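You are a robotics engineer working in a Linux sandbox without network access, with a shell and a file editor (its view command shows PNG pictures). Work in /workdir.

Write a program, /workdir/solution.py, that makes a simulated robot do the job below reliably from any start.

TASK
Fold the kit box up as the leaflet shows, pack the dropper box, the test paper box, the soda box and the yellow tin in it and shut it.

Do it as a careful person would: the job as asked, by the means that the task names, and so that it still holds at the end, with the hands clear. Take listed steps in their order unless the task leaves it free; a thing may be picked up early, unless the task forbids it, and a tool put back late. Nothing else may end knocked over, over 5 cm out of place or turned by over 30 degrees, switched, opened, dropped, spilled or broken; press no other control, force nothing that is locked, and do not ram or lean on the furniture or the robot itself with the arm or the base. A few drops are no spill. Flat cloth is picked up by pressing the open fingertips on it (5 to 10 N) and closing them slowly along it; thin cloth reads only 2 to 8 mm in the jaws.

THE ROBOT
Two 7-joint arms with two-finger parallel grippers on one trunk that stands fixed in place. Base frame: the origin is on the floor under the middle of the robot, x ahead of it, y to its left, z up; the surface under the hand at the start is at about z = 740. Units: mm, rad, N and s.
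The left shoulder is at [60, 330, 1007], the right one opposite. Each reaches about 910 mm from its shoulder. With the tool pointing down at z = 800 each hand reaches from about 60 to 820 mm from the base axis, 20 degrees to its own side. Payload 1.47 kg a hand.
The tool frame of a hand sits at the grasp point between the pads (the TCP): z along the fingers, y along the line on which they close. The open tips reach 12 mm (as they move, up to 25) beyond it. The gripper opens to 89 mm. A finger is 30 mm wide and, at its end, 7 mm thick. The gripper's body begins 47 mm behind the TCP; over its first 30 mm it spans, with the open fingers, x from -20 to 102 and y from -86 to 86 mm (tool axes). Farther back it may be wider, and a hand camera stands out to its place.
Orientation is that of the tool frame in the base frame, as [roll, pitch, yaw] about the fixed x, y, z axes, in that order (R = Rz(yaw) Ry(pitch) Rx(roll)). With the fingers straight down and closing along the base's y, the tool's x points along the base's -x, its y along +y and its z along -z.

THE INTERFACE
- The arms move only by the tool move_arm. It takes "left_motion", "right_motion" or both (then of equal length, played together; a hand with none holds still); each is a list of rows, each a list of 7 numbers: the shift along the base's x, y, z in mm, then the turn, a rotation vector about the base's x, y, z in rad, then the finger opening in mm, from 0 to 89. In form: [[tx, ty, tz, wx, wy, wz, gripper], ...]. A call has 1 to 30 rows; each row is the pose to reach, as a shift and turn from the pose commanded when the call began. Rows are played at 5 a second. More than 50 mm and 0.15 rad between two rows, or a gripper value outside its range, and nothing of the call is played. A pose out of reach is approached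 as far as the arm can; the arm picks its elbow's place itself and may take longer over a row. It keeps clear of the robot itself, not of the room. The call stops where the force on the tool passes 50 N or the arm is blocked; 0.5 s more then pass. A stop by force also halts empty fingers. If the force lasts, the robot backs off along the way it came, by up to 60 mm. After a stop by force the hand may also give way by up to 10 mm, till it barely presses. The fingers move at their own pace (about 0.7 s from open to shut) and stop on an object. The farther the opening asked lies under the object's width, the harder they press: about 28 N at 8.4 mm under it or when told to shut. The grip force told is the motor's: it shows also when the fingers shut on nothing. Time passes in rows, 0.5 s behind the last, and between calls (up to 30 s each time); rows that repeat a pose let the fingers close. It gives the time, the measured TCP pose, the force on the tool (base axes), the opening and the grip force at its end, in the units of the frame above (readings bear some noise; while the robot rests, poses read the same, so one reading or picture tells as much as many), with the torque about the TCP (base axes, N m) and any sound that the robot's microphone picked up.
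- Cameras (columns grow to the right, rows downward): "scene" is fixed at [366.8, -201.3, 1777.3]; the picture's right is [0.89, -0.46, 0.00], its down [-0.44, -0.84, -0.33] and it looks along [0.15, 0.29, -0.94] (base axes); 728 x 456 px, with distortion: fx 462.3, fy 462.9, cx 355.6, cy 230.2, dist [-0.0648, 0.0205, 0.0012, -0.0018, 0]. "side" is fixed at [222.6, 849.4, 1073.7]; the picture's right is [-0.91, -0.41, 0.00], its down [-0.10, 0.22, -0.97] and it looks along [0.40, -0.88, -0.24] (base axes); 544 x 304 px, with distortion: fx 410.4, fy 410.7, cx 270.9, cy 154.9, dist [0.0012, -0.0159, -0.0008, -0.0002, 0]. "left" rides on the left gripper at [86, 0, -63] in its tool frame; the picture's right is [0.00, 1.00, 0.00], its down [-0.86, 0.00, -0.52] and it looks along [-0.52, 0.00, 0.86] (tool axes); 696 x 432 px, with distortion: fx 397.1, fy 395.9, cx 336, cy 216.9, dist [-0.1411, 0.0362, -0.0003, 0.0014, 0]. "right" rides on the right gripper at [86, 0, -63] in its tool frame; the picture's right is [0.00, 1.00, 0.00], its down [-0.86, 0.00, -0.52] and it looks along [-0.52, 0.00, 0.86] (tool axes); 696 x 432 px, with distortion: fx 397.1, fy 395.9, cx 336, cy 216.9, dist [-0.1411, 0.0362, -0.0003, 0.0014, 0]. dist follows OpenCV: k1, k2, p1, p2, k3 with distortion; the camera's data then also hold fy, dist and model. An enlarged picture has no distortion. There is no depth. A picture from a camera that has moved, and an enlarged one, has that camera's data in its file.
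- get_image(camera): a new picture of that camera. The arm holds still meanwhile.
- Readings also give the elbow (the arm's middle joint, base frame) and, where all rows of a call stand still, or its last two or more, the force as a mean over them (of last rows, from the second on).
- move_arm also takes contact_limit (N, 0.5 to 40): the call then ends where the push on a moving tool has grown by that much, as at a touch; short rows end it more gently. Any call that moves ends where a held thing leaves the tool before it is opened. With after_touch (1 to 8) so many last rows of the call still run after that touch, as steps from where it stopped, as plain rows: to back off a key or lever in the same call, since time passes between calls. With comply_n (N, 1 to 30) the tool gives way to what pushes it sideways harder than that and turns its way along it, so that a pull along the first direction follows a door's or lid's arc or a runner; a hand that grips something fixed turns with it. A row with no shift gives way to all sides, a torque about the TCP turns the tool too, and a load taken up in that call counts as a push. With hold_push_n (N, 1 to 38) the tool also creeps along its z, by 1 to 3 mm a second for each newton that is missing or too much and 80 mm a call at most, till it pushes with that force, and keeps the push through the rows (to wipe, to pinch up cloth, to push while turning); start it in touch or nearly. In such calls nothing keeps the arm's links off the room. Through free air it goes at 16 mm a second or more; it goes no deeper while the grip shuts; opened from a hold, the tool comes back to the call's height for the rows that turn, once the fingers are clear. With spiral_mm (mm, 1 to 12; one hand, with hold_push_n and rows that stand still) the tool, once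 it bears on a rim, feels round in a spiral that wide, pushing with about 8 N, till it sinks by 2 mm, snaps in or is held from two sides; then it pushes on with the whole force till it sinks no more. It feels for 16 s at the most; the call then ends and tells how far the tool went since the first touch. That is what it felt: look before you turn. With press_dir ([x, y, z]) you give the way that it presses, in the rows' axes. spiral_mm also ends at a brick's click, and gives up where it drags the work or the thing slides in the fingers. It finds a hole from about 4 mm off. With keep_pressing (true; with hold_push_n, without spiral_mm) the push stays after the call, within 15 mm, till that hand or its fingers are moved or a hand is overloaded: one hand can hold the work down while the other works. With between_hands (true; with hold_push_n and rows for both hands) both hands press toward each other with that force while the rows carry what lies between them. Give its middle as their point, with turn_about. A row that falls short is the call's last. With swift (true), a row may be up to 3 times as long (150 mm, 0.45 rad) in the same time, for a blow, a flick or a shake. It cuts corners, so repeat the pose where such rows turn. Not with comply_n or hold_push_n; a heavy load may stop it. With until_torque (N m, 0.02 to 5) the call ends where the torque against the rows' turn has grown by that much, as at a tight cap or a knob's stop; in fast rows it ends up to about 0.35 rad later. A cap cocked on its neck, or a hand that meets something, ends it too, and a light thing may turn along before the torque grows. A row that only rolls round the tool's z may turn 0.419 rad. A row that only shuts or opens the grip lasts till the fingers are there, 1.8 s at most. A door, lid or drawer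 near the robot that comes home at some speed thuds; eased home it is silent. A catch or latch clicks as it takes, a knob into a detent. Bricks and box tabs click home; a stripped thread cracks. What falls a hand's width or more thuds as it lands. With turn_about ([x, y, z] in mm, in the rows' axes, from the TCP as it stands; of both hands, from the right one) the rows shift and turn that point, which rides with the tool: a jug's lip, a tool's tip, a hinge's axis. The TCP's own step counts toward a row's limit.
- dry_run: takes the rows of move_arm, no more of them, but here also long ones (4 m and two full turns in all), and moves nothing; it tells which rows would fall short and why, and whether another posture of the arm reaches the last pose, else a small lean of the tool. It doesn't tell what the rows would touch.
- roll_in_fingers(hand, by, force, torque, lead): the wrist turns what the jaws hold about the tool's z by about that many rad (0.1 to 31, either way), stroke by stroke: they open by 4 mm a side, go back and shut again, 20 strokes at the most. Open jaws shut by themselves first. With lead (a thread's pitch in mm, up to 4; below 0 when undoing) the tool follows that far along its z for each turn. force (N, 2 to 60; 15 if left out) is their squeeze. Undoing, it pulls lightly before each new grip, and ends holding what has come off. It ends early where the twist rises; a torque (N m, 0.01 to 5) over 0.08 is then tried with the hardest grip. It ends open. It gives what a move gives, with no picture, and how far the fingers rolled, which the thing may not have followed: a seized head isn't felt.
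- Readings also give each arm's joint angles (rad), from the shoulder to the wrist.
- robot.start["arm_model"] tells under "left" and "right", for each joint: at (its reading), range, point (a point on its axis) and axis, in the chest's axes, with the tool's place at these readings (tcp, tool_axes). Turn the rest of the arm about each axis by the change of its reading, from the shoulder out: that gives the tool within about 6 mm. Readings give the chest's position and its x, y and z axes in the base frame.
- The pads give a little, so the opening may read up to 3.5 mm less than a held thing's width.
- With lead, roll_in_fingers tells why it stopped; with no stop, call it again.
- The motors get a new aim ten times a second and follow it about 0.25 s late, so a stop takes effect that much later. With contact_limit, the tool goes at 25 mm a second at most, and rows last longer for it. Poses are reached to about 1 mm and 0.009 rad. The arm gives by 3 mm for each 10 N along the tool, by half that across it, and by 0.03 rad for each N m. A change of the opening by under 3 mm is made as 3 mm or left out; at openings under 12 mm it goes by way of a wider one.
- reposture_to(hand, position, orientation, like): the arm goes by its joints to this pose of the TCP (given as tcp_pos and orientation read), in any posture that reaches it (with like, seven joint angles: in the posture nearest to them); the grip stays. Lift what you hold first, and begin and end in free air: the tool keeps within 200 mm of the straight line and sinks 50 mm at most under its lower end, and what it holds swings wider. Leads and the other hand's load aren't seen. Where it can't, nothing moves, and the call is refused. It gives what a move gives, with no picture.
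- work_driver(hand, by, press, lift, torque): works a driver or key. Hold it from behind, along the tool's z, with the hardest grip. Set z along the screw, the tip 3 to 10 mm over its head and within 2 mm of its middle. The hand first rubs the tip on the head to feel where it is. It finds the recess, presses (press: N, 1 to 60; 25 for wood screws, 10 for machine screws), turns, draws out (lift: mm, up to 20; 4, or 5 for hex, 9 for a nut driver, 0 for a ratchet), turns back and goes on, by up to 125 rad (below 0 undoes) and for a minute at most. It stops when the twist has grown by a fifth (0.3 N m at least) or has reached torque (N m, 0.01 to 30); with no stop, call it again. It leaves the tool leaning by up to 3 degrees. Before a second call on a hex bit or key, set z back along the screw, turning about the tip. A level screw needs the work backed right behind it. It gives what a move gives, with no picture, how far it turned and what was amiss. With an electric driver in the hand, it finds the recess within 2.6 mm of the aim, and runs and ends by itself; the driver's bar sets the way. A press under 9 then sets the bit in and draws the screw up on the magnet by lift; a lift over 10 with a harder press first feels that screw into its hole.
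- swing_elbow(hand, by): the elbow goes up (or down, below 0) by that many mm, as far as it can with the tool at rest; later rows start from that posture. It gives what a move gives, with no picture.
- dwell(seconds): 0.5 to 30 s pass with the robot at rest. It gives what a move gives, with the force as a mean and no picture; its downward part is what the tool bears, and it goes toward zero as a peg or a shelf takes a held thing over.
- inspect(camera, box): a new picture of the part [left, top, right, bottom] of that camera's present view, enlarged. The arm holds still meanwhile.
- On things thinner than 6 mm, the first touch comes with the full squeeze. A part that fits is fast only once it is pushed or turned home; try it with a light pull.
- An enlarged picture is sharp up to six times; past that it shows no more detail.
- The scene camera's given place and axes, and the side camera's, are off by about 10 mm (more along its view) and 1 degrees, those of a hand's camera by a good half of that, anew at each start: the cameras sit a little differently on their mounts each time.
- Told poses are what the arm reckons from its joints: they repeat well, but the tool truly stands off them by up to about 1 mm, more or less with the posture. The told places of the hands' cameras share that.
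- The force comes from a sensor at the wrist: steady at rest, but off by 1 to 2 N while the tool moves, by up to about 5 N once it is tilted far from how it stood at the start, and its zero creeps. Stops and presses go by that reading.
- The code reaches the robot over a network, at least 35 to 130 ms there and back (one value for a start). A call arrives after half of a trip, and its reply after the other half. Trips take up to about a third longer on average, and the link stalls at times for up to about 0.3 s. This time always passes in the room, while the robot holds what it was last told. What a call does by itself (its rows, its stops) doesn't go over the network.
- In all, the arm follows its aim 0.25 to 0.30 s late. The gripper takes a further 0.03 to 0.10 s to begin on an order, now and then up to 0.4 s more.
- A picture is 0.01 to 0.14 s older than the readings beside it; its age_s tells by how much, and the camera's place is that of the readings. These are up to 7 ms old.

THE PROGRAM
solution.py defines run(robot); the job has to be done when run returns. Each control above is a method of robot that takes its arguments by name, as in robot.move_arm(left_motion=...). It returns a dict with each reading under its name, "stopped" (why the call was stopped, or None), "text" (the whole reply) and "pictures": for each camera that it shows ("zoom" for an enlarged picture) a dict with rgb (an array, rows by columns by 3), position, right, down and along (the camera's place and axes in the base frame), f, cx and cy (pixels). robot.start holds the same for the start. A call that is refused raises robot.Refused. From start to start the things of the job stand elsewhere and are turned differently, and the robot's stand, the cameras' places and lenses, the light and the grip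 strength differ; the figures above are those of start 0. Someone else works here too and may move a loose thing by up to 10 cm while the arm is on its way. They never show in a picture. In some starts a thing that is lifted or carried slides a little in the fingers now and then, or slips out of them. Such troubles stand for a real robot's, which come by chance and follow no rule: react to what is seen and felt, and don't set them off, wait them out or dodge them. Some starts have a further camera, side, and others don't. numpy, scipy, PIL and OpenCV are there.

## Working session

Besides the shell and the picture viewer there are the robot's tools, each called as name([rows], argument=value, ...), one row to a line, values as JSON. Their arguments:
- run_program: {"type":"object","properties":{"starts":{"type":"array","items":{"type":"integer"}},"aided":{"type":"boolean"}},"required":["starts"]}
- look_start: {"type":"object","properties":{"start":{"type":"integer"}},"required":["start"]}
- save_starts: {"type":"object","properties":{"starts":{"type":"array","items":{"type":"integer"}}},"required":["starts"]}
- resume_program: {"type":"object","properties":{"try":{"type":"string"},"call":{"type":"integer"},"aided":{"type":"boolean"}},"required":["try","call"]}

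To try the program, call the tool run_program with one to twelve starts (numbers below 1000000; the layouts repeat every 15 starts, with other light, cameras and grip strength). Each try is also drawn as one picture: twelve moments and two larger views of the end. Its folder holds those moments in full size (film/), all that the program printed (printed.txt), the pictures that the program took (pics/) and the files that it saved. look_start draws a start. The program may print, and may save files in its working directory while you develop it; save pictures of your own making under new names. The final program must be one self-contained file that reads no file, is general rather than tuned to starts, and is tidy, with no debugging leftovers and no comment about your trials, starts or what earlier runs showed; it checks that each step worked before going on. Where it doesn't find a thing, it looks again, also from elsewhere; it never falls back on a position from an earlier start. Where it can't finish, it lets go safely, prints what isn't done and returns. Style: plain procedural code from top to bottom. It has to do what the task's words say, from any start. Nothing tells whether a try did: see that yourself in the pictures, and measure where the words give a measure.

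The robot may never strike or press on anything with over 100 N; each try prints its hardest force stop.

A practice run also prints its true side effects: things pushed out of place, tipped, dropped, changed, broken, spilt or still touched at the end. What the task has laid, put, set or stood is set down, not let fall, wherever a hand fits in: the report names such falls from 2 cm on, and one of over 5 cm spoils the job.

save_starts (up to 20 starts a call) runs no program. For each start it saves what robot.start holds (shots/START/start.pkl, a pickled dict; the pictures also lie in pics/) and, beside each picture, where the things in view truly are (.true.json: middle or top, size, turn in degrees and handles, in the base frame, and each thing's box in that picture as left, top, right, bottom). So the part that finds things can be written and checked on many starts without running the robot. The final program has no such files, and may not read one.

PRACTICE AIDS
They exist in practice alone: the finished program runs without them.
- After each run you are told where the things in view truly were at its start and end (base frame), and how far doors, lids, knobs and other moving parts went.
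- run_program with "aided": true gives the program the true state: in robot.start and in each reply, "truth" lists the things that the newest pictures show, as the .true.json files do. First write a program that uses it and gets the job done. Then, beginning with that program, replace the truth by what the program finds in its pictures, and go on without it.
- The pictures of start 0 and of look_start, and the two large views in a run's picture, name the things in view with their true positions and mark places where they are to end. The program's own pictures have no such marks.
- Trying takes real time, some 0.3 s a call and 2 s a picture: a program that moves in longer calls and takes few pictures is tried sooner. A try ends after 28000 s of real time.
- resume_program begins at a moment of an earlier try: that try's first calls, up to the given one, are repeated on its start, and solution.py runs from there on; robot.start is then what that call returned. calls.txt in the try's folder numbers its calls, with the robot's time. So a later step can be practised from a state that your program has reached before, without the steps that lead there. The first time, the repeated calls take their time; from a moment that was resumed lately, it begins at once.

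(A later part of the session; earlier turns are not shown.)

```bash
cd /workdir/dev; cat core.py see.py
```

```text
import re

import cv2
import numpy as np
from scipy.spatial.transform import Rotation

TABLE = 740.
SIDE = {'left': 1, 'right': -1}
AREA, CELL = (240, 960, -620, 620), 4.
DOWN = [0, 0, -1]
HIGH = 95
SURE = 0.84
CLEAR = 30

S = {}


class Trouble(Exception):
    """A step went wrong and may be tried again."""


class Unfinished(Exception):
    """The job can't go on."""


def A(*values):
    return np.array(values, float)


def unit(v):
    return np.asarray(v, float) / np.linalg.norm(v)


def cs(degrees):
    return A(np.cos(np.radians(degrees)), np.sin(np.radians(degrees)))


def signed(degrees):
    return (degrees + 180) % 360 - 180


def lifted(points, z):
    return np.concatenate([points, np.full(points.shape[:-1] + (1,), z)], -1)


def frame(pose):
    """The box's axes: u across it and away from the robot, v toward the lid, z up."""
    c, s = cs(pose[2])
    return A(A(c, s, 0) * S['mirror'], (-s, c, 0), (0, 0, 1))


def in_base(points, pose):
    return points @ frame(pose) + A(pose[0], pose[1], TABLE)


def in_box(points, pose):
    return (points - A(pose[0], pose[1], TABLE)) @ frame(pose).T


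def way(u, v, z=0):
    return A(u, v, z) @ frame(S['pose'])


# A hand's pose: x, y, z of the TCP; the heading of its camera's side; its lean along x and y; the opening.

def tip_length(opening):
    return np.sqrt(55 ** 2 - (opening / 2 - 9) ** 2) - 29.9


def lean_turn(lean):
    n = np.linalg.norm(lean)
    return Rotation.from_rotvec(A(-lean[1], lean[0], 0) * (np.arctan(n) / n if n > 1e-9 else 0)).as_matrix()


def axes(q):
    c, s = cs(q[3])
    return lean_turn(q[4:6]) @ A((c, s, 0), (s, -c, 0), (0, 0, -1))


def tips_at(x, y, height, heading, lean, opening):
    q = A(x, y, TABLE + height, heading, *lean, opening)
    q[:3] -= axes(q)[:, 2] * tip_length(opening)
    return q


def at(u, v, z, heading, lean=(0, 0), opening=0):
    """The pose with the fingertips at a place of the box; heading and lean are in the box's axes too."""
    d = way(*cs(heading))
    return tips_at(*in_base(A(u, v, z), S['pose'])[:2], z, np.degrees(np.arctan2(d[1], d[0])), way(*lean)[:2], opening)


def shifted(hand, shift, opening=None):
    q = S['aim'][hand].copy()
    q[:3] += shift
    q[6] = q[6] if opening is None else opening
    return q


def measured(hand):
    turn = Rotation.from_euler('xyz', S['reply'][hand + '_orientation']).as_matrix()
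    lean = turn[:2, 2] / turn[2, 2]
    x = lean_turn(lean).T @ turn[:, 0]
    aim = S['aim'][hand]
    return A(*S['reply'][hand + '_tcp_pos'], aim[3] + signed(np.degrees(np.arctan2(x[1], x[0])) - aim[3]), *lean, aim[6])


def rebase(hand):
    S['aim'][hand] = measured(hand)


def width(hand):
    return S['reply'][hand + '_gripper_width']


def tip(hand):
    q = measured(hand)
    return in_box(q[:3] + axes(q)[:, 2] * tip_length(width(hand)), S['pose'])


def force(hand):
    return frame(S['pose']) @ S['reply'][hand + '_wrist_force']


def move(paths, step=45., turn=8., rest=0, **options):
    """Takes one or both hands through poses; tells whether a touch ended it."""
    hands = list(paths)
    rows = [A(*[S['aim'][h] for h in hands])]
    for k in range(max(map(len, paths.values()))):
        goal = A(*[paths[h][min(k, len(paths[h]) - 1)] for h in hands])
        for q, now, h in zip(goal, rows[-1], hands):
            middle = 180 + 158 * SIDE[h]
            if abs(q[3] - now[3]) > 1e-6:
                q[3] = middle + signed(q[3] - middle)
        d = goal - rows[-1]
        turns = np.hypot(d[:, 3], np.degrees(np.linalg.norm(d[:, 4:6], axis=1)))
        count = max(1, *np.linalg.norm(d[:, :3], axis=1) / step, *turns / turn)
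        rows += list(np.linspace(rows[-1], goal, int(np.ceil(count - 1e-6)) + 1)[1:])
    rows = A(*rows[1:], *[rows[-1]] * rest)
    for first in range(0, len(rows), 30):
        motion = {}
        for h, part in zip(hands, rows[first:first + 30].swapaxes(0, 1)):
            start = S['aim'][h]
            motion[h + '_motion'] = [np.r_[q[:3] - start[:3], Rotation.from_matrix(axes(q) @ axes(start).T).as_rotvec(),
                                           np.clip(q[6], 0, 89)].tolist() for q in part]
        S['reply'] = S['robot'].move_arm(**motion, **options)
        S['clicks'] += str(S['reply'].get('heard')).count('click')
        stop = S['reply']['stopped']
        row = re.search(r'row (\d+)', stop or '')
        last = min(first + (int(row.group(1)) if row else 30), len(rows)) - 1
        S['aim'].update(zip(hands, rows[last].copy()))
        D.trace(paths, options)
        if stop:
            for h in hands:
                rebase(h)
            if 'changed by as much' in stop:
                return True
            if 'held thing' not in stop or S['carrying']:
                raise Trouble(stop)
            return move(dict(zip(hands, rows[min(last + 1, len(rows) - 1):].swapaxes(0, 1))), step, turn, **options)
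    return False


def wait(seconds):
    S['reply'] = S['robot'].dwell(seconds=seconds)


def begin(robot):
    S.clear()
    S.update(robot=robot, reply=robot.start, aim={}, mirror=1, pose=np.zeros(3), clicks=0, carrying=None, holding=None,
             mount={hand: np.zeros(6) for hand in SIDE}, white={}, items={}, angle={})
    for hand, side in SIDE.items():
        heading = 180 + side * (150 + np.degrees(robot.start[hand + '_joint angles'][6]))
        S['aim'][hand] = A(0, 0, 0, heading, 0, 0, width(hand))
        rebase(hand)


# Pictures

def prepare(picture, hand):
    picture = dict(picture, hand=hand, opening=width(hand))
    picture['soft'] = cv2.GaussianBlur(np.asarray(picture['rgb'], np.float32), (0, 0), 0.7)
    return picture


def look(hand, part=None):
    if part is None:
        reply = S['robot'].get_image(camera=hand)
    else:
        reply = S['robot'].inspect(camera=hand, box=[int(p) for p in part])
    D.note(reply)
    return prepare(reply['pictures'][hand if part is None else 'zoom'], hand)


def camera(picture, sway=0):
    """The camera's place and axes, corrected for the way it sits on its mount."""
    mount = S['mount'][picture['hand']] + sway
    told = A(picture['right'], picture['down'], picture['along'])
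    return picture['position'] + mount[:3] @ told, Rotation.from_rotvec(np.radians(mount[3:])).as_matrix() @ told


def project(picture, points, sway=0):
    centre, turn = camera(picture, sway)
    x, y, z = np.moveaxis((points - centre) @ turn.T, -1, 0)
    x, y = x / np.maximum(z, 1e-3), y / np.maximum(z, 1e-3)
    k1, k2, p1, p2, k3 = picture.get('dist', [0] * 5)
    r2 = np.minimum(x * x + y * y, 2)
    scale = 1 + k1 * r2 + k2 * r2 ** 2 + k3 * r2 ** 3
    x, y = x * scale + 2 * p1 * x * y + p2 * (r2 + 2 * x * x), y * scale + p1 * (r2 + 2 * y * y) + 2 * p2 * x * y
    return np.stack([picture['f'] * x + picture['cx'], picture.get('fy', picture['f']) * y + picture['cy']], -1)


def sample(picture, pixels):
    """The colours at a 2D array of pixels, NaN outside the picture."""
    x, y = np.clip(np.moveaxis(pixels, -1, 0), -9, 9999).astype(np.float32)
    return cv2.remap(picture['soft'], x, y, cv2.INTER_LINEAR, borderMode=cv2.BORDER_CONSTANT, borderValue=[np.nan] * 4)


def grid(area, cell, height):
    x, y = np.meshgrid(np.arange(area[0], area[1], cell), np.arange(area[2], area[3], cell), indexing='ij')
    return lifted(np.dstack([x, y]).astype(float), TABLE + height)


def tint(rgb):
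    """Colour without brightness, as log(r/g) + i log(b/g)."""
    r, g, b = np.moveaxis(np.log(rgb + 5), -1, 0)
    return (r - g) + 1j * (b - g)


def learn_white(picture):
    blue = picture['soft'][..., 2]
    bright = tint(picture['soft'][blue >= np.percentile(blue, 90)])
    S['white'][picture['hand']] = np.median(bright.real) + 1j * np.median(bright.imag)


def wood_map(pictures):
    """The table from above: -1 for wood, 1 for anything else, 0 where nothing is seen."""
    total = 0
    for picture in pictures:
        rgb = sample(picture, project(picture, grid(AREA, CELL, 2)))
        colour = tint(rgb) - S['white'][picture['hand']]
        seen = np.nan_to_num(rgb[..., 0]) > 0.45 * np.median(picture['soft'][..., 0])
        total = total + np.where(seen, np.clip((0.24 - colour.real + colour.imag) / 0.05, -1, 1), 0)
    return np.clip(total, -1, 1).astype(np.float32)


def find_edges(picture, points, normals, tangents, reach):
    """Where the picture turns from light to dark along each normal: which were found, their pixels, their ways."""
    steps = np.linspace(-reach - 1, reach + 1, 41)
    pixels = project(picture, points[:, None] + normals[:, None] * steps[:, None])
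    light = sample(picture, pixels)[..., 1:].mean(-1)
    ok = np.isfinite(light).all(1)
    light = np.nan_to_num(light) + 1
    fall = light[:, :-2] - light[:, 2:]
    k = (fall * np.exp(-0.5 * (steps[1:-1] / reach) ** 2)).argmax(1)
    row = np.arange(len(k))
    ok &= (k > 0) & (k < 38) & (light[row, np.maximum(k - 7, 0)] > 1.25 * light[row, np.minimum(k + 9, 40)])
    weight = np.maximum(fall - 0.5 * fall[row, k, None], 0) * (abs(np.arange(39) - k[:, None]) <= 6) + 1e-9
    found = (weight[..., None] * pixels[:, 1:-1]).sum(1) / weight.sum(1)[:, None]
    along = project(picture, points + tangents) - pixels[:, 20]
    across = along[:, ::-1] * (1, -1) / (np.linalg.norm(along, axis=1)[:, None] + 1e-9)
    across *= np.sign(((pixels[:, 21] - pixels[:, 20]) * across).sum(1))[:, None]
    return ok, found[ok], across[ok]


def settle(misses, x, prior, spread, scale):
    """Least squares that heeds a prior and plays down strays."""
    for _ in range(3):
        miss = misses(x)
        slope = np.column_stack([(misses(x + 0.01 * e) - miss) / 0.01 for e in np.eye(len(x))])
        weight = 1 / (1 + (miss / scale) ** 2)
        normal = slope.T @ (slope * weight[:, None]) + np.diag(spread ** -2.)
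        x = x - np.linalg.solve(normal, slope.T @ (weight * miss) + (x - prior) / spread ** 2)
    return x, misses(x)
```

```bash
cd /workdir/dev; cat blank.py items.py
```

```text
# The blank

def blank_panels():
    """Each panel of the flat blank: its parent, a point of its hinge, its way out from there and its outline."""
    both = lambda half: half + [(-u, v) for u, v in half[::-1]]
    panels = {
        'floor': (None, (0, 0), (0, 0), both([(81.5, -86.6), (81.5, 86.5)])),
        'front wall': ('floor', (0, -86.6), (0, -1), both([(82.3, -134.8), (82.3, -86.6)])),
        'wall top': ('front wall', (0, -134.8), (0, -1), both([(78, -141.7), (78, -134.8)])),
        'inner wall': ('wall top', (0, -141.7), (0, -1), both([(62, -186.5), (74.5, -186.5), (78, -141.7)])),
        'back wall': ('floor', (0, 86.5), (0, 1), both([(81, 86.5), (81, 134.8)])),
        'lid': ('back wall', (0, 134.8), (0, 1), both([(77, 134.8), (77, 297.4)])),
        'flap': ('lid', (0, 297.4), (0, 1), both([(70.6, 297.4), (59.5, 333.5)]))}
    for s in (1, -1):
        for name, parent, hinge, d, outline in (
                ('side', 'floor', (81.5, 0), (1, 0), [(81.5, -83), (128, -83), (128, 83), (81.5, 83)]),
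                ('front ear', ('side', s), (105, -83), (0, -1), [(84, -142), (115.5, -142), (126, -123), (126, -83), (84, -83)]),
                ('back ear', ('side', s), (105, 83), (0, 1), [(84.3, 83), (126.3, 83), (126.3, 117), (116, 136), (84.3, 136)]),
                ('wing', 'lid', (77, 216), (1, 0), [(77, 139), (84, 141), (91, 145.5), (101, 156), (108, 168),
                                                    (115.7, 183), (115.7, 272), (77, 287.5)])):
            panels[name, s] = (parent, A(*hinge) * (s, 1), A(*d) * (s, 1), (A(*outline) * (s, 1))[::s])
    return {name: (parent, A(*hinge, 1.5), A(*d, 0), A(*outline)) for name, (parent, hinge, d, outline) in panels.items()}


PANELS = blank_panels()


def within(outline, points):
    """Which points lie in a convex outline that runs anticlockwise."""
    along = np.roll(outline, -1, 0) - outline
    rel = points[..., None, :2] - outline
    return (along[:, 0] * rel[..., 1] - along[:, 1] * rel[..., 0] >= 0).all(-1)


def on_blank(points):
    return np.any([within(panel[3], points) for panel in PANELS.values()], 0)


def rim(outline, spacing=4.):
    """Points along an outline and the outward normals there."""
    points, normals = [], []
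    for a, b in zip(outline, np.roll(outline, -1, 0)):
        n = max(int(np.linalg.norm(b - a) / spacing), 1)
        points += [a + (b - a) * (k + 0.5) / n for k in range(n)]
        normals += [unit([b[1] - a[1], a[0] - b[0]])] * n
    return A(*points), A(*normals)


def free_rim(name):
    points, normals = rim(PANELS[name][3])
    free = ~np.any([on_blank(points + normals * d) for d in (1, 4, 8)], 0)
    return points[free], normals[free]


RIMS = {name: free_rim(name) for name in PANELS}


def rough_blank(chart):
    """The pose at which the blank's outline best parts wood from card."""
    points, normals = (np.vstack(a) for a in zip(*RIMS.values()))
    half = int(380 / CELL)
    padded = np.pad(chart, half)
    best = (0, 0, 0, 0)
    for yaw in range(0, 360, 3):
        c, s = cs(yaw)
        kernel = np.zeros((2 * half + 1,) * 2, np.float32)
        for d in (-10, -5, 5, 10):
            cells = np.rint((points + normals * d) @ A((c, s), (-s, c)) / CELL + half).astype(int)
            np.add.at(kernel, tuple(cells.T), -np.sign(d))
        score = cv2.matchTemplate(padded, kernel, cv2.TM_CCORR) / (4 * len(points))
        i, j = np.unravel_index(score.argmax(), score.shape)
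        best = max(best, (score[i, j], AREA[0] + i * CELL, AREA[2] + j * CELL, yaw))
    return best[0], A(*best[1:])


def finger_edges(picture):
    """The outlines of the open fingers in the base frame: points, normals into the fingers, tangents."""
    rows = []
    for s in (1, -1):
        for start, end, count, normal in (((14.85, 3, 0), (14.85, 5.5, 0), 5, (-1, 0, 0)),
                                          ((11, -1, 0.45), (-10, -1, 0.45), 8, (0, 1, 0)),
                                          ((-14.3, -1, -5), (-14.3, -1, -20), 8, (0, 1, 0)),
                                          ((14.85, 6.1, -2), (14.85, 6.1, -10), 5, (0, -1, 0))):
            for p in np.linspace(start, end, count) + (0, picture['opening'] / 2, tip_length(picture['opening'])):
                rows.append(A(p, normal, unit(A(*end) - start)) * (1, s, 1))
    points, normals, tangents = np.moveaxis(A(*rows), 1, 0)
    c, s = cs(31.13)
    turn = A((0, -c, -s), (1, 0, 0), (0, -s, c)) @ A(picture['right'], picture['down'], picture['along'])
    return (points - (86.15, 0, -62.95)) @ turn + picture['position'], normals @ turn, tangents @ turn


def blank_edges(picture, names, pose, reach):
    points, normals = (np.vstack([RIMS[name][k] for name in names]) for k in (0, 1))
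    points, normals = lifted(points, 3.), lifted(normals, 0.) @ frame(pose)
    ok, found, across = find_edges(picture, in_base(points, pose), normals, np.cross(normals, DOWN), reach)
    return points[ok], found, across


def calibrate(pictures, pose):
    """Fits the blank's pose and the way the hand cameras sit to the blank's rim and to the fingers."""
    spread = np.r_[50, 50, 20, np.tile([5, 5, 12, 0.6, 0.6, 0.6], 2), np.tile([0.2, 0.15, 0.15, 0.1], len(pictures))]
    x = prior = np.r_[pose, np.zeros(12), np.tile([0.4, 0, 0, 0], len(pictures))]

    def misses(x):
        S['mount'] = {'left': x[3:9], 'right': x[9:15]}
        out = [((project(picture, points) - found) * across).sum(1) for picture, points, found, across in tips]
        for picture, (points, found, across), own in zip(pictures, rims, x[15:].reshape(-1, 4)):
            out.append(((project(picture, in_base(points, x), np.r_[0, 0, 0, own[1:]]) - found) * across).sum(1) + own[0])
        return np.concatenate(out)
    for reach, finger_reach in ((20, 0), (14, 0), (9, 0), (5, 4), (4, 2), (3, 1)):
        rims, tips = [blank_edges(picture, PANELS, x, reach) for picture in pictures], []
        for picture in pictures * (finger_reach > 0):
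            points, normals, tangents = finger_edges(picture)
            ok, found, across = find_edges(picture, points, normals, tangents, finger_reach)
            tips.append((picture, points[ok], found, across))
        x, miss = settle(misses, x, prior, spread, 0.3 + 0.15 * reach + 0.5 * finger_reach)
    return np.mean(abs(miss) < 1.2), x[:3]


def fit_pose(pictures, pose, names, reaches):
    """Fits the rims of flat panels; gives the number of edge points that agree, and the pose."""
    def misses(x):
        return np.concatenate([((project(picture, in_base(points, x)) - found) * across).sum(1) + 0.4
                               for picture, (points, found, across) in zip(pictures, rims)])
    x = pose
    for reach in reaches:
        rims = [blank_edges(picture, names, x, reach) for picture in pictures]
        x, miss = settle(misses, x, pose, A(5, 5, 2), 0.5 + 0.3 * reach)
    return np.sum(abs(miss) < 2.5), x


# The things to pack

# Size in mm; hue, its tolerance (degrees) and the least saturation in the plane of log(r/g) and log(b/g).
ITEMS = {'dropper box': ((85, 30, 20), 133, 32, 0.2), 'test paper box': ((60, 36, 19), -49, 16, 0.5),
         'soda box': ((50, 38, 20), -138, 34, 0.2), 'yellow tin': ((46, 46, 19), -80, 13, 0.6)}


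def footprint(name, size, yaw):
    if name == 'yellow tin':
        return cs(np.arange(0, 360, 15)).T * size[0] / 2
    c, s = cs(yaw)
    return A((1, 1), (-1, 1), (-1, -1), (1, -1)) * size[:2] / 2 @ A((c, s), (-s, c))


def hull(points):
    return cv2.convexHull(np.float32(points))[:, 0]


def middle(outline):
    m = cv2.moments(outline)
    return A(m['m10'], m['m01']) / max(m['m00'], 1e-6)


def sightings(picture, name, area, cell):
    """The patches of an item's colour, each with the pose whose outline fits it best and how well it does."""
    size, hue, tolerance, least = ITEMS[name]
    eye = camera(picture)[0]
    colour = np.nan_to_num(tint(sample(picture, project(picture, grid(area, cell, 10)))) - S['white'][picture['hand']])
    mask = np.uint8((abs(colour) > least) & (abs(signed(np.angle(colour, deg=True) - hue)) < tolerance))
    mask = cv2.morphologyEx(mask, cv2.MORPH_OPEN, np.ones((2, 2), np.uint8))
    count, labels = cv2.connectedComponents(cv2.dilate(mask, np.ones((int(5 / cell),) * 2, np.uint8)))
    ways = [A(*size)] if name == 'yellow tin' else [A(*size), A(*size)[[0, 2, 1]], A(*size)[[1, 2, 0]]]
    found = []
    for k in np.flatnonzero(np.bincount((labels * mask).ravel())[1:] * cell ** 2 > 80) + 1:
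        patch = hull((np.argwhere(labels * mask == k) - 0.5) * cell + (area[0], area[2]))
        best = (0,)
        for way_up, size in enumerate(ways):
            for yaw in range(0, 1 if name == 'yellow tin' else 180, 2):
                base = footprint(name, size, yaw) + middle(patch)
                shape = hull(np.vstack([eye[:2] + (base - eye[:2]) * (eye[2] - TABLE - 10) / (eye[2] - TABLE - z) for z in (0, size[2])]))
                shift = middle(patch) - middle(shape)
                common = cv2.intersectConvexConvex(patch, np.float32(shape + shift))[0]
                score = common / (cv2.contourArea(patch) + cv2.contourArea(shape) - common) - 0.12 * (way_up > 0)
                if score > best[0]:
                    best = (score, dict(score=score, xy=middle(patch) + shift, yaw=yaw, size=size))
        found += best[1:]
    return found
```

```bash
cd /workdir/dev; cat plan.py pick.py
```

```text
# Taking stock

def view(x, y, height, heading, lean):
    """The pose with the hand's camera at a place."""
    q = A(x, y, TABLE + height, heading, *cs(heading) * lean, 89)
    q[:3] -= axes(q) @ A(86, 0, -63)
    return q


VIEWS = ((590, 190, 520, 0, -0.6), (570, 300, 380, 90, 0), (560, 330, 470, 30, -0.6), (640, 230, 340, 60, -0.6))


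def overview(x, y, height, heading, lean):
    for hand in SIDE:
        rise(hand, 250)
    move({hand: [view(x, y * side, height, heading * side, lean)] for hand, side in SIDE.items()}, rest=3)
    return [look(hand) for hand in SIDE]


def spot_items(pictures, names):
    """Notes the best sighting of each item in the present views, enlarging them while an item is unsure."""
    height, breadth = pictures[0]['soft'].shape[:2]
    parts = [A(i, j, i + 0.44, j + 0.44) * (breadth, height, breadth, height) for j in (0.28, 0, 0.56) for i in (0, 0.28, 0.56)]
    for part in [None] + parts:
        for picture in pictures:
            unsure = [name for name in names if S['items'].get(name, {'score': 0})['score'] < SURE]
            if unsure and part is not None:
                picture = look(picture['hand'], part)
            for name in unsure:
                seen = sightings(picture, name, AREA, 1.2) + [S['items'].get(name, {'score': 0})]
                S['items'][name] = max(seen, key=lambda item: item['score'])
    return all(S['items'][name]['score'] >= SURE for name in names)


def search(name):
    S['items'].pop(name, None)
    for place in VIEWS:
        if spot_items(overview(*place), [name]):
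            return
    if S['items'][name]['score'] < 0.5:
        raise Unfinished("the %s can't be seen" % name)


def survey():
    """Finds the blank and the items, learns how the cameras sit and charts the table."""
    pictures = [prepare(S['robot'].start['pictures'][hand], hand) for hand in SIDE if hand in S['robot'].start['pictures']]
    for k, place in enumerate(VIEWS):
        pictures += overview(*place)
        if k == 0:
            for picture in pictures[-2:]:
                learn_white(picture)
        chart = wood_map(pictures[-2 * k - 2:])
        score, pose = rough_blank(chart)
        S['mirror'] = 1 if cs(pose[2])[0] > 0 else -1
        agree, S['pose'] = calibrate(pictures, pose) if score > 0.25 else (0, pose)
        D.say('survey', k, score, agree, S['mount']['left'], S['mount']['right'])
        if spot_items(pictures[-2:], ITEMS) and k > 0 and agree > 0.8:
            break
    if agree <= 0.8:
        raise Unfinished("the kit box can't be seen")
    for name, item in S['items'].items():
        if item['score'] < 0.5:
            raise Unfinished("the %s can't be seen" % name)
    S['F'], S['L'] = ('right', 'left')[::S['mirror']]
    chart_table(wood_map(pictures[-2 * k - 2:]))


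def distances(mask):
    """How far each cell of the chart lies from the mask; below zero inside it."""
    away, into = (cv2.distanceTransform(np.uint8(m), cv2.DIST_L2, 5) for m in (~mask, mask))
    return np.minimum(away, 999) * CELL - np.minimum(into, 999) * CELL


def read(chart, points):
    cells = np.rint((points[..., :2] - (AREA[0], AREA[2])) / CELL).astype(int)
    return chart[np.clip(cells[..., 0], 0, chart.shape[0] - 1), np.clip(cells[..., 1], 0, chart.shape[1] - 1)]


def from_blank(*poses):
    cells = grid(AREA, CELL, 0)
    return distances(np.any([on_blank(in_box(cells, pose)) for pose in poses], 0))


def item_rim(name, item):
    return rim(footprint(name, item['size'], item['yaw']), 10)[0] + item['xy']


def from_items(names):
    cells = grid(AREA, CELL, 0)
    items = [within(footprint(n, S['items'][n]['size'], S['items'][n]['yaw']) + S['items'][n]['xy'], cells) for n in names]
    return distances(np.any(items + [np.zeros(cells.shape[:2], bool)], 0))


def chart_table(chart):
    """Notes the table's near edge, and the distances from its rim and from what stands on it or beside it."""
    cells = grid(AREA, CELL, 0)
    ours = (from_blank(S['pose']) < 10) | (from_items(ITEMS) < 25)
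    wood = cv2.morphologyEx(np.uint8(chart < -0.5), cv2.MORPH_OPEN, np.ones((5, 5), np.uint8))
    labels = cv2.connectedComponents(wood | ours)[1] * wood
    wood = labels == np.bincount(labels.ravel())[1:].argmax() + 1
    top = within(hull(cells[wood][:, :2]), cells)
    S['edge'] = np.median([cells[top[:, j], j, 0].min() for j in np.flatnonzero(wood.any(0))]) - CELL / 2
    other = cv2.morphologyEx(np.uint8((chart > 0) & ~ours), cv2.MORPH_OPEN, np.ones((5, 5), np.uint8)) > 0
    other = (other | ~top) & (cells[..., 0] > S['edge'] + 12)
    S['from other'], S['from rim'] = distances(other), distances(other | ~top)
    D.chart(chart)


def shoulder(hand):
    return A(60, 330 * SIDE[hand])


def work_place():
    """A pose for the blank, square to the table's edge and in reach of both hands, that disturbs the fewest items."""
    yaw = S['pose'][2] + signed(90 - 90 * S['mirror'] - S['pose'][2])
    outline = lifted(np.vstack([points for points, _ in RIMS.values()]), 0.)
    best = (np.inf,)
    for x in S['edge'] + A(143, 150, 158, 166, 174):
        for y in (np.arange(-48, 49, 8) - 73) * S['mirror']:
            pose = A(x, y, yaw)
            path = np.vstack([in_base(outline, p) for p in np.linspace(S['pose'], pose, 5)])[:, :2]
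            stretch = max(np.linalg.norm(in_base(A(u, v, 0), pose)[:2] - shoulder(S[hand]))
                          for hand, u, v in (('F', 132, -35), ('L', 128, 176), ('L', 122, 245)))
            crowd = 55 - read(S['from other'], in_base(outline, pose)).min()
            blocking = sum(np.linalg.norm(item_rim(*item)[:, None] - path, axis=2).min() < CLEAR for item in S['items'].items())
            cost = (20 * max(stretch - 708, 0) + 4 * max(crowd, 0) + 50 * blocking
                    + abs(x - S['edge'] - 152) + 0.4 * abs(y + 73 * S['mirror']))
            best = min(best, (cost, *pose))
    return A(*best[1:])


# Handling the items

def rise(hand, height):
    if tip(hand)[2] < height - 5:
        move({hand: [shifted(hand, A(0, 0, height - tip(hand)[2]))]})


def reaching(hand, xy, height, heading, opening, pitch=0):
    """An upright pose over a place, leaning toward the shoulder as far as it takes to get there."""
    back = shoulder(hand) - xy
    lean = cs(heading) * pitch
    short = np.linalg.norm(back) - np.sqrt(726 ** 2 - height ** 2) + 14
    return tips_at(*xy, height, heading, lean + unit(back) * max(short / 230 - lean @ unit(back), 0), opening)


def travel(hand, xy, height, heading, opening, pitch=0):
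    """Goes to a place, over everything on the way."""
    q = S['aim'][hand]
    path = lifted(np.linspace(q[:2], xy, 30), TABLE)
    over = 240 if S['angle'].get('back wall') and near_lid(path).min() < 125 else 0
    level = max(over, height)
    rise(hand, level)
    level = max(level, min(tip(hand)[2], 240))
    move({hand: [reaching(hand, xy, z, heading, opening, pitch) for z in (level, height)]}, step=36, rest=2)


def near_lid(points):
    u, v = np.moveaxis(in_box(points, S['pose'])[..., :2], -1, 0)
    return np.hypot(np.maximum(abs(u) - 80, 0), np.maximum(abs(v - 210) - 60, 0))


def stand_by(hand):
    place = A(440, 420 * SIDE[hand])
    if np.linalg.norm(S['aim'][hand][:2] - place) > 60:
        travel(hand, place, 250, 60 * SIDE[hand], 89)


def grasp(name):
    """How awkward the best way to take an item is, and the hand and heading for it."""
    item = S['items'][name]
    hand = 'left' if item['xy'][1] > 0 else 'right'
    others = from_items(set(ITEMS) - {name})
    best = (np.inf,)
    for heading in np.arange(0, 360, 15) if name == 'yellow tin' else item['yaw'] + A(0, 180):
        x, y = cs(heading), cs(heading + 90)
        fingers = item['xy'] + A(*[x * a + y * b * (item['size'][1] / 2 + 13) for a in (-15, 0, 15) for b in (1, -1)])
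        lens = item['xy'] + x * 100
        lean = reaching(hand, item['xy'], 0, heading, 0)[4:6]
        cost = (8 * max(10 - read(others, fingers).min(), 0) + 3 * max(12 - read(S['from other'], fingers).min(), 0)
                + max(30 - read(S['from other'], lens), 0) + 6 * max(40 - abs(signed(heading - 180 + 22 * SIDE[hand])), 0)
                + 100 * abs(lean @ y) + 100 * max(lean @ x, 0) + 0.05 * abs(signed(heading)))
        if S['angle'].get('back wall'):
            cost += 5 * max(45 - near_lid(A(*lens, TABLE)), 0)
        best = min(best, (cost, hand, heading))
    return best


def close_look(hand, name, xy):
    seen = sightings(look(hand), name, (xy[0] - 190, xy[0] + 190, xy[1] - 190, xy[1] + 190), 0.8)
    return max(seen + [{'score': 0}], key=lambda item: item['score'])


def pick(name):
    """Takes an item and lifts it clear of the others. Gives the hand and the pitch with which it holds it."""
    height = 80
    for _ in range(8):
        _, hand, heading = grasp(name)
        stand_by('left' if hand == 'right' else 'right')
        was = S['items'][name]
        if np.linalg.norm(S['aim'][hand][:2] - was['xy']) > 130:
            travel(hand, was['xy'], 140, heading, 89)
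        travel(hand, was['xy'], height, heading, 89)
        item = close_look(hand, name, was['xy'])
        D.item(name, item, hand, heading)
        if item['score'] < 0.5 or item['score'] < SURE and height > 80:
            if height > 80:
                search(name)
            height = 280 - height
            continue
        S['items'][name] = item
        turn = 0 if name == 'yellow tin' else signed(2 * (item['yaw'] - heading)) / 2
        if item['score'] < SURE or height > 80 or np.linalg.norm(item['xy'] - was['xy']) > 20 or abs(turn) > 20:
            height = 80 if item['score'] >= SURE else 200
            continue
        heading, across, top = heading + turn, item['size'][1], item['size'][2]
        lean = reaching(hand, item['xy'], 30, heading, 0)[4:6]
        floor = 3 * on_blank(in_box(A(*item['xy'], TABLE), S['pose']))
        low = max(floor + top - 14, floor + 3 + abs(lean @ cs(heading)) * 15 + abs(lean @ cs(heading + 90)) * (across / 2 + 12))
        pose = lambda z, opening: tips_at(*(item['xy'] + lean * (z - floor - top / 2)), z, heading, lean, opening)
        move({hand: [pose(top + 30, across + 16), pose(top + 12, across + 16)]}, step=20, rest=2)
        if move({hand: [pose(low, across + 16)]}, step=4, contact_limit=6):
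            rise(hand, 80)
            continue
        move({hand: [pose(low, across - 9)]}, rest=3)
        D.say('grip', name, width(hand), low, lean)
        if -5 < width(hand) - across < 2.5:
            S['carrying'] = name
            S['grip'] = hand, heading, lean @ cs(heading), low - floor, width(hand)
            return
        move({hand: [pose(low, across + 16)] * 3 + [pose(80, across + 16)]}, step=20)
    raise Trouble("the %s can't be taken" % name)


def put(name, xy, yaw, floor, level):
    """Carries the held item at a level, feels it down on a floor and lets go."""
    hand, heading, pitch, low, held = S['grip']
    opening = S['aim'][hand][6]
    if yaw is not None:
        heading = signed(2 * yaw) / 2
    move({hand: [shifted(hand, A(0, 0, 20))]}, step=10)
    travel(hand, xy, level, heading, opening, pitch)
    if width(hand) < held - 4:
        raise Trouble('the %s has slipped' % name)
    pose = lambda z, opening: reaching(hand, xy + cs(heading) * pitch * (z - floor - 10), z, heading, opening, pitch)
    move({hand: [pose(level, opening), pose(floor + low + 30, opening)]}, step=20, rest=2)
    touched = move({hand: [pose(floor + low - 4, opening)]}, step=2.5, contact_limit=4)
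    D.say('put', name, touched, tip(hand), low, width(hand))
    move({hand: [shifted(hand, 0, held + 10)]}, rest=3)
    S['carrying'] = None
    S['items'][name].update(xy=xy, yaw=heading)
    rise(hand, 100)
    move({hand: [shifted(hand, 0, 89)]}, rest=3)
    item = close_look(hand, name, xy)
    D.item(name, item, hand, heading)
    if item['score'] >= SURE:
        S['items'][name] = item
    return item['score'] >= SURE and np.linalg.norm(item['xy'] - xy) < 8


def parking(name, swept):
    """The nearest free place for an item, and its yaw there."""
    item = S['items'][name]
    hand = S['grip'][0]
    others = from_items(set(ITEMS) - {name})
    spots = grid(AREA, 2 * CELL, 0)[..., :2].reshape(-1, 2)
    best = (np.inf,)
    for yaw in (0, 45, 88, 135):
        outline = spots[:, None] + rim(footprint(name, item['size'], yaw), 10)[0]
        lack = lambda chart, wanted: np.maximum(wanted - read(chart, outline).min(1), 0)
        cost = (30 * lack(swept, CLEAR + 6) + 30 * lack(S['from rim'], 6) + 2 * lack(S['from other'], 35) + 6 * lack(others, 28)
                + 3 * np.maximum(np.linalg.norm(spots - shoulder(hand), axis=1) - 700, 0)
                + 0.3 * np.linalg.norm(spots - item['xy'], axis=1) + 0.1 * abs(signed(2 * yaw) / 2 - signed(S['grip'][1])))
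        best = min(best, (cost.min(), *spots[cost.argmin()], yaw))
    D.say('park', name, best)
    return A(*best[1:3]), best[3]


def make_room(goal):
    """Sets aside the items that lie where the blank has to pass. Tells whether the way was already free."""
    swept = from_blank(*np.linspace(S['pose'], goal, 6))
    blocking = [name for name, item in S['items'].items() if read(swept, item_rim(name, item)).min() < CLEAR - 5]
    if blocking:
        name = min(blocking, key=grasp)
        pick(name)
        put(name, *parking(name, swept), 0, 45)
    return not blocking
```

```bash
cd /workdir/dev; cat fold.py; cat dbg.py
```

```text
DOWN = [0, 0, -1]
HIGH = 95


def feel_down(hand, depth, limit=2.5):
    return move({hand: [shifted(hand, A(0, 0, -depth))]}, step=1.5, contact_limit=limit)


def lift_off(hand, height=HIGH):
    """Ends a press and rises straight up."""
    move({hand: [shifted(hand, A(0, 0, 40))]}, step=15, rest=2)
    rebase(hand)
    move({hand: [shifted(hand, A(0, 0, max(height - tip(hand)[2], 0)))]})


def hold_down(hand, u, v, cam, lean, push=27):
    move({hand: [at(u, v, HIGH, cam, lean), at(u, v, 16, cam, lean)]}, rest=1)
    feel_down(hand, 18)
    move({hand: [S['aim'][hand]]}, rest=4, hold_push_n=push, keep_pressing=True, press_dir=DOWN)
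    S['push'] = push
    log('hold', hand)


def brace(hand, d, amount=4):
    """Shifts the holding hand until it pulls the card along d with so many newtons."""
    error = force(hand)[:2] + amount * A(*d)
    move({hand: [shifted(hand, way(*np.clip(error / 1.3, -14, 14)))]}, step=2.5, rest=3,
         hold_push_n=S['push'], keep_pressing=True, press_dir=DOWN)
    log('brace', hand)


def finger(hinge, d, s, z, cam, g, tilt=0):
    """The open hand with the pad edge of its outer finger s out from a hinge."""
    c, n = cs(tilt)
    return at(*(A(*hinge) + A(*d) * (s - g / 2 * c)), z + g / 2 * n, cam, A(*d) * n / c, g)


def reach_of(hand, hinge, d, g, tilt):
    c, n = cs(tilt)
    t = tip(hand)
    return A((t[:2] - hinge) @ A(*d) + g / 2 * c, t[2] - g / 2 * n)


GAP, TILT = 52, 6


def crease(hand, hinge, d, width, cam, angle, push=10):
    """Lifts a flat panel by its edge, gets behind it and folds it to the angle. Returns its hinge as felt."""
    hinge, d = A(*hinge), A(*d)
    pose = lambda s, z: finger(hinge, d, s, z, cam, GAP, TILT)
    where = lambda tag: print('   ', tag, reach_of(hand, hinge, d, GAP, TILT), force(hand)) if not S.get('mock') else 0
    move({hand: [pose(width + 6, HIGH), pose(width + 6, 7)]}, rest=2)
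    feel_down(hand, 10, 2)
    z0 = reach_of(hand, hinge, d, GAP, TILT)[1]
    where('table')
    sink = 0.7 + 2.2 * max(d[0], 0)
    move({hand: [pose(width + 6, z0 - 0.7), pose(width + 1, z0 - 0.7), pose(width - 6, z0 - sink)]}, step=3, rest=1)
    for a in (0, 15, 30, 48):
        c, s = cs(a)
        c8, s8 = cs(max(a - 8, 0))
        move({hand: [pose(width * c - 6, z0 + width * s - sink + 0.7 * (a > 0))]}, step=3, rest=3 if a == 0 else 1,
             hold_push_n=push, keep_pressing=True, press_dir=(-way(*d * c8, s8)).tolist())
        where('lift %d' % a)
        if a == 0:
            felt = reach_of(hand, hinge, d, GAP, TILT)[0] - width
    move({hand: [shifted(hand, way(*d * 40))]}, step=10, rest=1)
    rebase(hand)
    show('lifted')
    if not S.get('mock'): hinge = hinge + d * felt

    def behind(a):
        c, s = cs(a)
        if a < 90:
            return pose(width * c + 1.5 * s - np.interp(a, (40, 80), (4, 0)), max(width * s - 12, z0 + 2))
        r = width - 10
        return pose(r * c + 1.5 * s, 1.5 + r * s - 1.5 * c)
    move({hand: [pose(width + 8, 30), pose(width + 8, z0 + 2)]}, step=15, rest=1)
    move({hand: [behind(a) for a in np.linspace(18, angle, 14)]}, step=6, rest=1)
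    where('over')
    rebase(hand)
    move({hand: [behind(angle)]}, step=3, rest=2)
    where('over')
    show('held')
    return hinge


def let_go(hand, hinge, d, width, cam):
    path = [(-4, width - 10), (10, width - 10), (28, width + 12), (28, HIGH)]
    move({hand: [finger(hinge, d, s, z, cam, GAP, TILT) for s, z in path]}, step=14, rest=1)
    rebase(hand)


def fold_ear(hand, side, end, angle, seconds):
    cam, lean = 90 * end, (0, 0.2 * end)

    def pose(e, z=10, out=0):
        c, s = cs(e)
        u = 81.5 - 32 * s + 1.5 * c + np.clip(30 * c, -7, 7) + out
        v = 83 + 32 * c + 1.5 * s + 15
        return at(side * u, end * v, z, cam, lean)
    move({hand: [pose(0, HIGH, 36), pose(0, 22, 36), pose(0, 10, 28)]})
    move({hand: [pose(e) for e in np.linspace(0, angle, 12)]}, step=8, rest=2)
    log('ear', hand)
    show('held')
    if seconds: dwell(seconds)
    move({hand: [pose(e) for e in np.linspace(angle, 60, 5)] + [pose(60, HIGH)]}, step=20)


def drag(x, y, yaw):
    spots = {S['F']: (0, -40, -90, (0, -0.2)), S['L']: (0, 220, 90, (0, 0.2))}
    poses = lambda z: {h: at(u, v, z, cam, lean) for h, (u, v, cam, lean) in spots.items()}
    move({h: [poses(150)[h], poses(14)[h]] for h in spots}, rest=1)
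    press = dict(hold_push_n=7, keep_pressing=True, press_dir=DOWN)
    for h in spots:
        feel_down(h, 16)
    move({h: [S['aim'][h]] for h in spots}, rest=3, **press)
    log('press', *spots)
    first = poses(0)
    set_box(x, y, yaw)
    paths = {}
    for h, q in poses(0).items():
        d = q - first[h]
        d[3] = (d[3] + 180) % 360 - 180
        paths[h] = [S['aim'][h] + d]
    move(paths, step=8, turn=3, rest=2, **press)
    log('dragged', *spots)
    move({h: [shifted(h, A(0, 0, 60))] for h in spots}, step=15, rest=2)
    for h in spots:
        rebase(h)


def roll_front(hand):
    cam = 0
    hinge = crease(hand, (0, -138.3), (0, -1), 48.2, cam, 90, push=8)
    v0 = hinge[1]
    move({hand: [at(0, v0 + 20, 30, cam, g=44), at(0, v0 + 10, 22, cam, g=24), at(0, v0, 20, cam, g=6), at(0, v0, 20, cam, g=0)]}, step=4, rest=2)
    log('pinched %.1f' % S['reply'][hand + '_gripper_width'], hand); show('pinched')
    rise = lambda a: at(0, v0 + 51.7 * (1 - cs(a)[0]), 20 + 50 * cs(a)[1], cam)
    move({hand: [rise(a) for a in np.linspace(0, 88, 9)]}, step=6, rest=2)
    log('raised', hand); show('raised')
    move({hand: [at(0, v0 + 50, 70, cam, g=70)]}, rest=2)
    move({hand: [at(0, v0 + 50, 125, cam, g=70)]}, rest=2)
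    rebase(hand)


def lock_front(hand):
    cam = 0

    def inner(v, z, g=52, tilt=10):
        c, s = cs(tilt)
        return at(0, v - g / 2 * c, z - g / 2 * s, cam, (0, -s / c), g)
    move({hand: [inner(-170, 130), inner(-165, 64)]})
    move({hand: [inner(*p) for p in ((-125, 68), (-95, 80), (-72, 77), (-61, 64), (-56, 52))]}, step=7, rest=1)
    log('rolled %.1f' % S['reply'][hand + '_gripper_width'], hand); show('rolled')
    move({hand: [inner(-55, 50, 34)]}, step=2, rest=2)
    log('backed', hand); show('backed')
    move({hand: [inner(-55, 38, 34, 6), inner(-54, 26, 35, 0), inner(-57, 16, 36, -8)]}, step=4, turn=3, rest=1)
    log('down %.1f' % S['reply'][hand + '_gripper_width'], hand); show('down')
    for v, z, g, t in ((-64.5, 12.5, 28.5, -8), (-71, 13, 20, -5), (-76, 13, 13, -2)):
        move({hand: [inner(v, z, g, t)]}, step=2, rest=2)
        log('closing %.1f' % S['reply'][hand + '_gripper_width'], hand); show('closing')
        pic(S['L'], 'c%d' % g)
    move({hand: [at(0, -83, 13, cam, g=0)]}, rest=4)
    log('pinch %.1f' % S['reply'][hand + '_gripper_width'], hand); show('pinch')
    pic(S['L'], 'd')
    move({hand: [at(0, -83, 9, cam, g=0)]}, step=2, rest=2)
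    log('seat %.1f' % S['reply'][hand + '_gripper_width'], hand); show('seat')
    move({hand: [at(0, -83, 20, cam, g=60)]}, rest=3)
    show('locked?')
    pic(S['L'], 'e')


def raise_lid(hand):
    cam = 0

    def on_flap(a, g, out=0, tilt=None):
        c, s = cs(a)
        c2, s2 = cs(0)
        return at(0, 86.5 + 211 * c - (20 + out) * s2, 1.5 + 211 * s + (20 + out) * c2, cam, (0, -s2 / c2), g)
    move({hand: [on_flap(0, 60, 70), on_flap(0, 60), on_flap(0, 0)]}, step=25, rest=3)
    log('pinch %.1f' % S['reply'][hand + '_gripper_width'], hand)
    move({hand: [on_flap(a, 0) for a in np.linspace(0, 58, 12)]}, step=20, rest=5)
    log('lid', hand); show('lid')
    move({hand: [on_flap(a, 0) for a in np.linspace(58, 20, 7)]}, step=20, rest=1)
    move({hand: [on_flap(20, 70), on_flap(20, 70), on_flap(20, 70, 70)]}, step=15, rest=1)
    show('lid let go')
    move({hand: [at(0, 320, 200, cam, g=0)]})


def against(point, normal, lean):
    """The shut hand, leaning toward the lid's end, with a corner of its tip on a plane."""
    x = A(1, -lean) / np.hypot(1, lean)
    v, z = A(*point) + 15 * x * np.clip(4 * (x @ normal), -1, 1)
    return at(0, v, z, 90, (0, lean))


def behind_lid(a, r=185):
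    c, s = cs(a)
    return against((86.5 + r * c + 1.5 * s, max(1.5 + r * s - 1.5 * c, 22)), A(1, 0), 0.7)


def lid_point(b, along, out):
    c, s = cs(b)
    return A(86.5 - along * s + out * c, 49.8 + along * c + out * s)


def on_lid(b, r, out=0):
    return at(0, *lid_point(b, r, 1.5 + out + 15 * abs(cs(b - 55)[1])), 90, (0, 0.7))


def on_corner(b, x, y, out=0):
    """The open hand with one fingertip on the lid and the other at x, y from the lid's front edge."""
    rear, front = lid_point(b, 120, 1.5 + out), lid_point(b, 162.6 + x, y + out)
    d = rear - front
    return at(0, *(rear + front) / 2, 0, (0, -d[1] / d[0]), np.linalg.norm(d))


def stand_lid(L):
    move({L: [at(0, 345, 200, 90, (0, 0.7)), at(0, 335, 40, 90, (0, 0.7)), at(0, 325, 15, 90, (0, 0.7))]}, rest=1)
    move({L: [behind_lid(6, 205), behind_lid(12, 200), behind_lid(22, 195)]}, step=8, rest=1)
    log('22', L); show('22')
    move({L: [behind_lid(a, np.interp(a, (22, 60), (195, 180))) for a in np.linspace(22, 94, 10)]}, step=20, rest=1)
    log('94', L); show('94')
    dwell(6)
    move({L: [behind_lid(a) for a in np.linspace(94, 25, 8)]}, step=25, rest=1)
    show('rest')


def shut(F, L):
    lean = (0, -0.7)
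    move({L: [behind_lid(a) for a in np.linspace(25, 88, 8)] + [on_lid(b, r) for b, r in ((0, 122), (12, 106), (24, 90), (36, 76), (46, 70))]}, step=14, rest=1)
    log('46', F, L); show('46')
    move({F: [shifted(F, way(0, 0, 24))]}, step=8, rest=2)
    rebase(F)
    move({F: [at(0, -150, 70, 0, lean), at(0, -170, 150, 0, lean)]}, step=25)
    show('F off')
    move({L: [on_lid(b, 70) for b in (52, 58, 63, 68)]}, step=6, rest=1)
    log('68', L); show('68')
    move({F: [on_corner(68, 19, -16, 40) + A(*way(0, -40), 0, 0, 0, 0), on_corner(68, 19, -16, 22) + A(*way(0, -8), 0, 0, 0, 0), on_corner(68, 19, -16, 8)]}, step=25)
    move({F: [on_corner(70, 19, -16)]}, step=4, rest=1)
    log('A on', F, L); show('A on')
    zoom('side', place(0, 0, 70), 180, 'e1')
    behind = lambda v, z: against((v, z), A(1, 0), 0.7)
    move({L: [on_lid(68, 55, 18), behind(104, 80), behind(104, 36)]}, step=20)
    move({L: [behind(88.5, 36)]}, step=4, rest=1)
    log('backed', F, L); show('backed')
    move({F: [on_corner(70, *p) for p in ((12, -20), (3, -22), (-7, -21))]}, step=2, rest=2)
    log('tucked', F, L); show('tucked')
    zoom('side', place(0, 0, 70), 180, 'e2')
    move({F: [on_corner(b, -7, -21) for b in (73, 76, 80)]}, step=4, rest=1)
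    log('80', F, L); show('80')
    move({F: [on_corner(80, 10, -17), on_corner(80, 28, -12)]}, step=3, rest=2)
    log('open', F, L); show('open')
    move({F: [on_corner(b, 28, -12) for b in (84, 88, 92)]}, step=4, rest=2)
    log('92', F, L); show('92')
    zoom('side', place(0, 0, 50), 200, 'f')
    dwell(10)
    move({F: [on_corner(92, 28, -12, 90)]}, step=10, rest=1)
    show('F gone')
    move({L: [behind(130, 50), behind(150, 150)]}, step=10)
    show('shut?'); dwell(30); show('shut?'); dwell(30); show('shut?')

# ---------------- development aids ----------------
import json
from PIL import Image
np.set_printoptions(precision=1, suppress=True, linewidth=200)
S['n']=0; S['T']={}
def note(r):
    for t in (r.get('truth') or []): S['T'][t['name']]=t
def trace(paths,options):
    S['n']+=1; r=S['reply']
    if r['stopped'] and 'changed by as much' not in r['stopped']: print('   #%d stopped:'%S['n'],r['stopped'][:150])
    for line in r.get('text','').split('\n'):
        if line.strip() and not line.startswith(('left','right','time','chest','stopped')) and line[:40] not in S.setdefault('said',set()):
            print('   #%d'%S['n'],line[:150])
            if 'click' not in line and 'thud' not in line: S['said'].add(line[:40])
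    if not r['stopped'] and 'hold_push_n' not in options:
        for h in paths:
            e=np.linalg.norm(measured(h)[:3]-S['aim'][h][:3])
            if e>12 and not S.get('loose'): print('   #%d SHORT'%S['n'],h,round(e,1))
def pic(cam,name=None,box=None):
    S['n']+=1
    r=S['robot'].inspect(camera=cam,box=[int(b) for b in box]) if box is not None else S['robot'].get_image(camera=cam)
    note(r)
    P=r['pictures']['zoom' if box is not None else cam]
    if name and P is not None:
        Image.fromarray(np.asarray(P['rgb'])).save(name+'.png')
        json.dump({k:(np.asarray(v).tolist()) for k,v in P.items() if k!='rgb'},open(name+'.json','w'))
    return P
def dproj(P,X):
    X=np.asarray(X,float)-np.asarray(P['position'])
    z=X@np.asarray(P['along']); x=X@np.asarray(P['right'])/z; y=X@np.asarray(P['down'])/z
    return np.stack([P['f']*x+P['cx'],P.get('fy',P['f'])*y+P['cy']],-1)
def zoom(cam,X,size,name):
    if S.get('mock'): return
    P=S.get('cam_'+cam)
    if P is None or cam in('left','right'): P=S['cam_'+cam]=pic(cam)
    H,W=P['rgb'].shape[:2]
    u,v=dproj(P,X); w=size/2*P['f']/((np.asarray(X)-P['position'])@P['along'])
    hh=min(w,H/2); ww=hh*W/H
    u=np.clip(u,ww,W-ww); v=np.clip(v,hh,H-hh)
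    return pic(cam,name,[u-ww,v-hh,u+ww,v+hh])
def dwell(t):
    S['n']+=1; S['reply']=S['robot'].dwell(seconds=t)
SHORT={'right side':'sR','left side':'sL','right front ear':'fR','left front ear':'fL','right back ear':'bR','left back ear':'bL','front wall':'FW','wall top':'WT','inner wall':'IW','back wall':'BW','lid':'LID','lid flap':'FL','right lid wing':'wR','left lid wing':'wL'}
def truth(cams=('scene','side')):
    S['T']={}
    for c in cams: pic(c)
def angles(): return {s:round(S['T']['kit box '+n]['now']) for n,s in SHORT.items() if 'kit box '+n in S['T']}
def true_box(fresh=True):
    if S.get('mock'): return
    if fresh: truth()
    a=angles(); T=S['T']
    loc={'right side':(81.5,0),'left side':(-81.5,0),'front wall':(0,-86.6),'back wall':(0,86.5)}
    if abs(a.get('BW',9))<3:
        loc['lid']=(0,134.8)
        if abs(a.get('LID',9))<3: loc.update({'lid flap':(0,297.4),'left lid wing':(-77,216.2),'right lid wing':(77,216.2)})
    if abs(a.get('FW',9))<3: loc['wall top']=(0,-134.8)
    P=[(0,0)]; Q=[T['kit box']['centre'][:2]]
    for n,p in loc.items():
        if 'kit box '+n in T: P.append(p); Q.append(T['kit box '+n]['pivot'][:2])
    P=np.array(P)@[1,1j]; Q=np.array(Q)@[1,1j]
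    z=np.sum((Q-Q.mean())*np.conj(P-P.mean()))+4000*np.exp(1j*np.radians(T['kit box']['yaw'])); z/=abs(z); o=Q.mean()-z*P.mean()
    set_box(o.real,o.imag,np.degrees(np.angle(z)))
def show(tag,cams=('scene','side')):
    if S.get('mock'): print(tag); return
    truth(cams); b=S['T'].get('kit box',{})
    print('#%d t=%.0f'%(S['n'],S['reply']['time']),tag,b.get('centre'),b.get('yaw'),b.get('tilt'),' '.join('%s%d'%kv for kv in angles().items() if kv[1]))
def log(tag,*hs):
    if not S.get('mock'): print('  ',tag,*['%s%s F%s'%(h[0],tip(h),force(h)) for h in hs])
```

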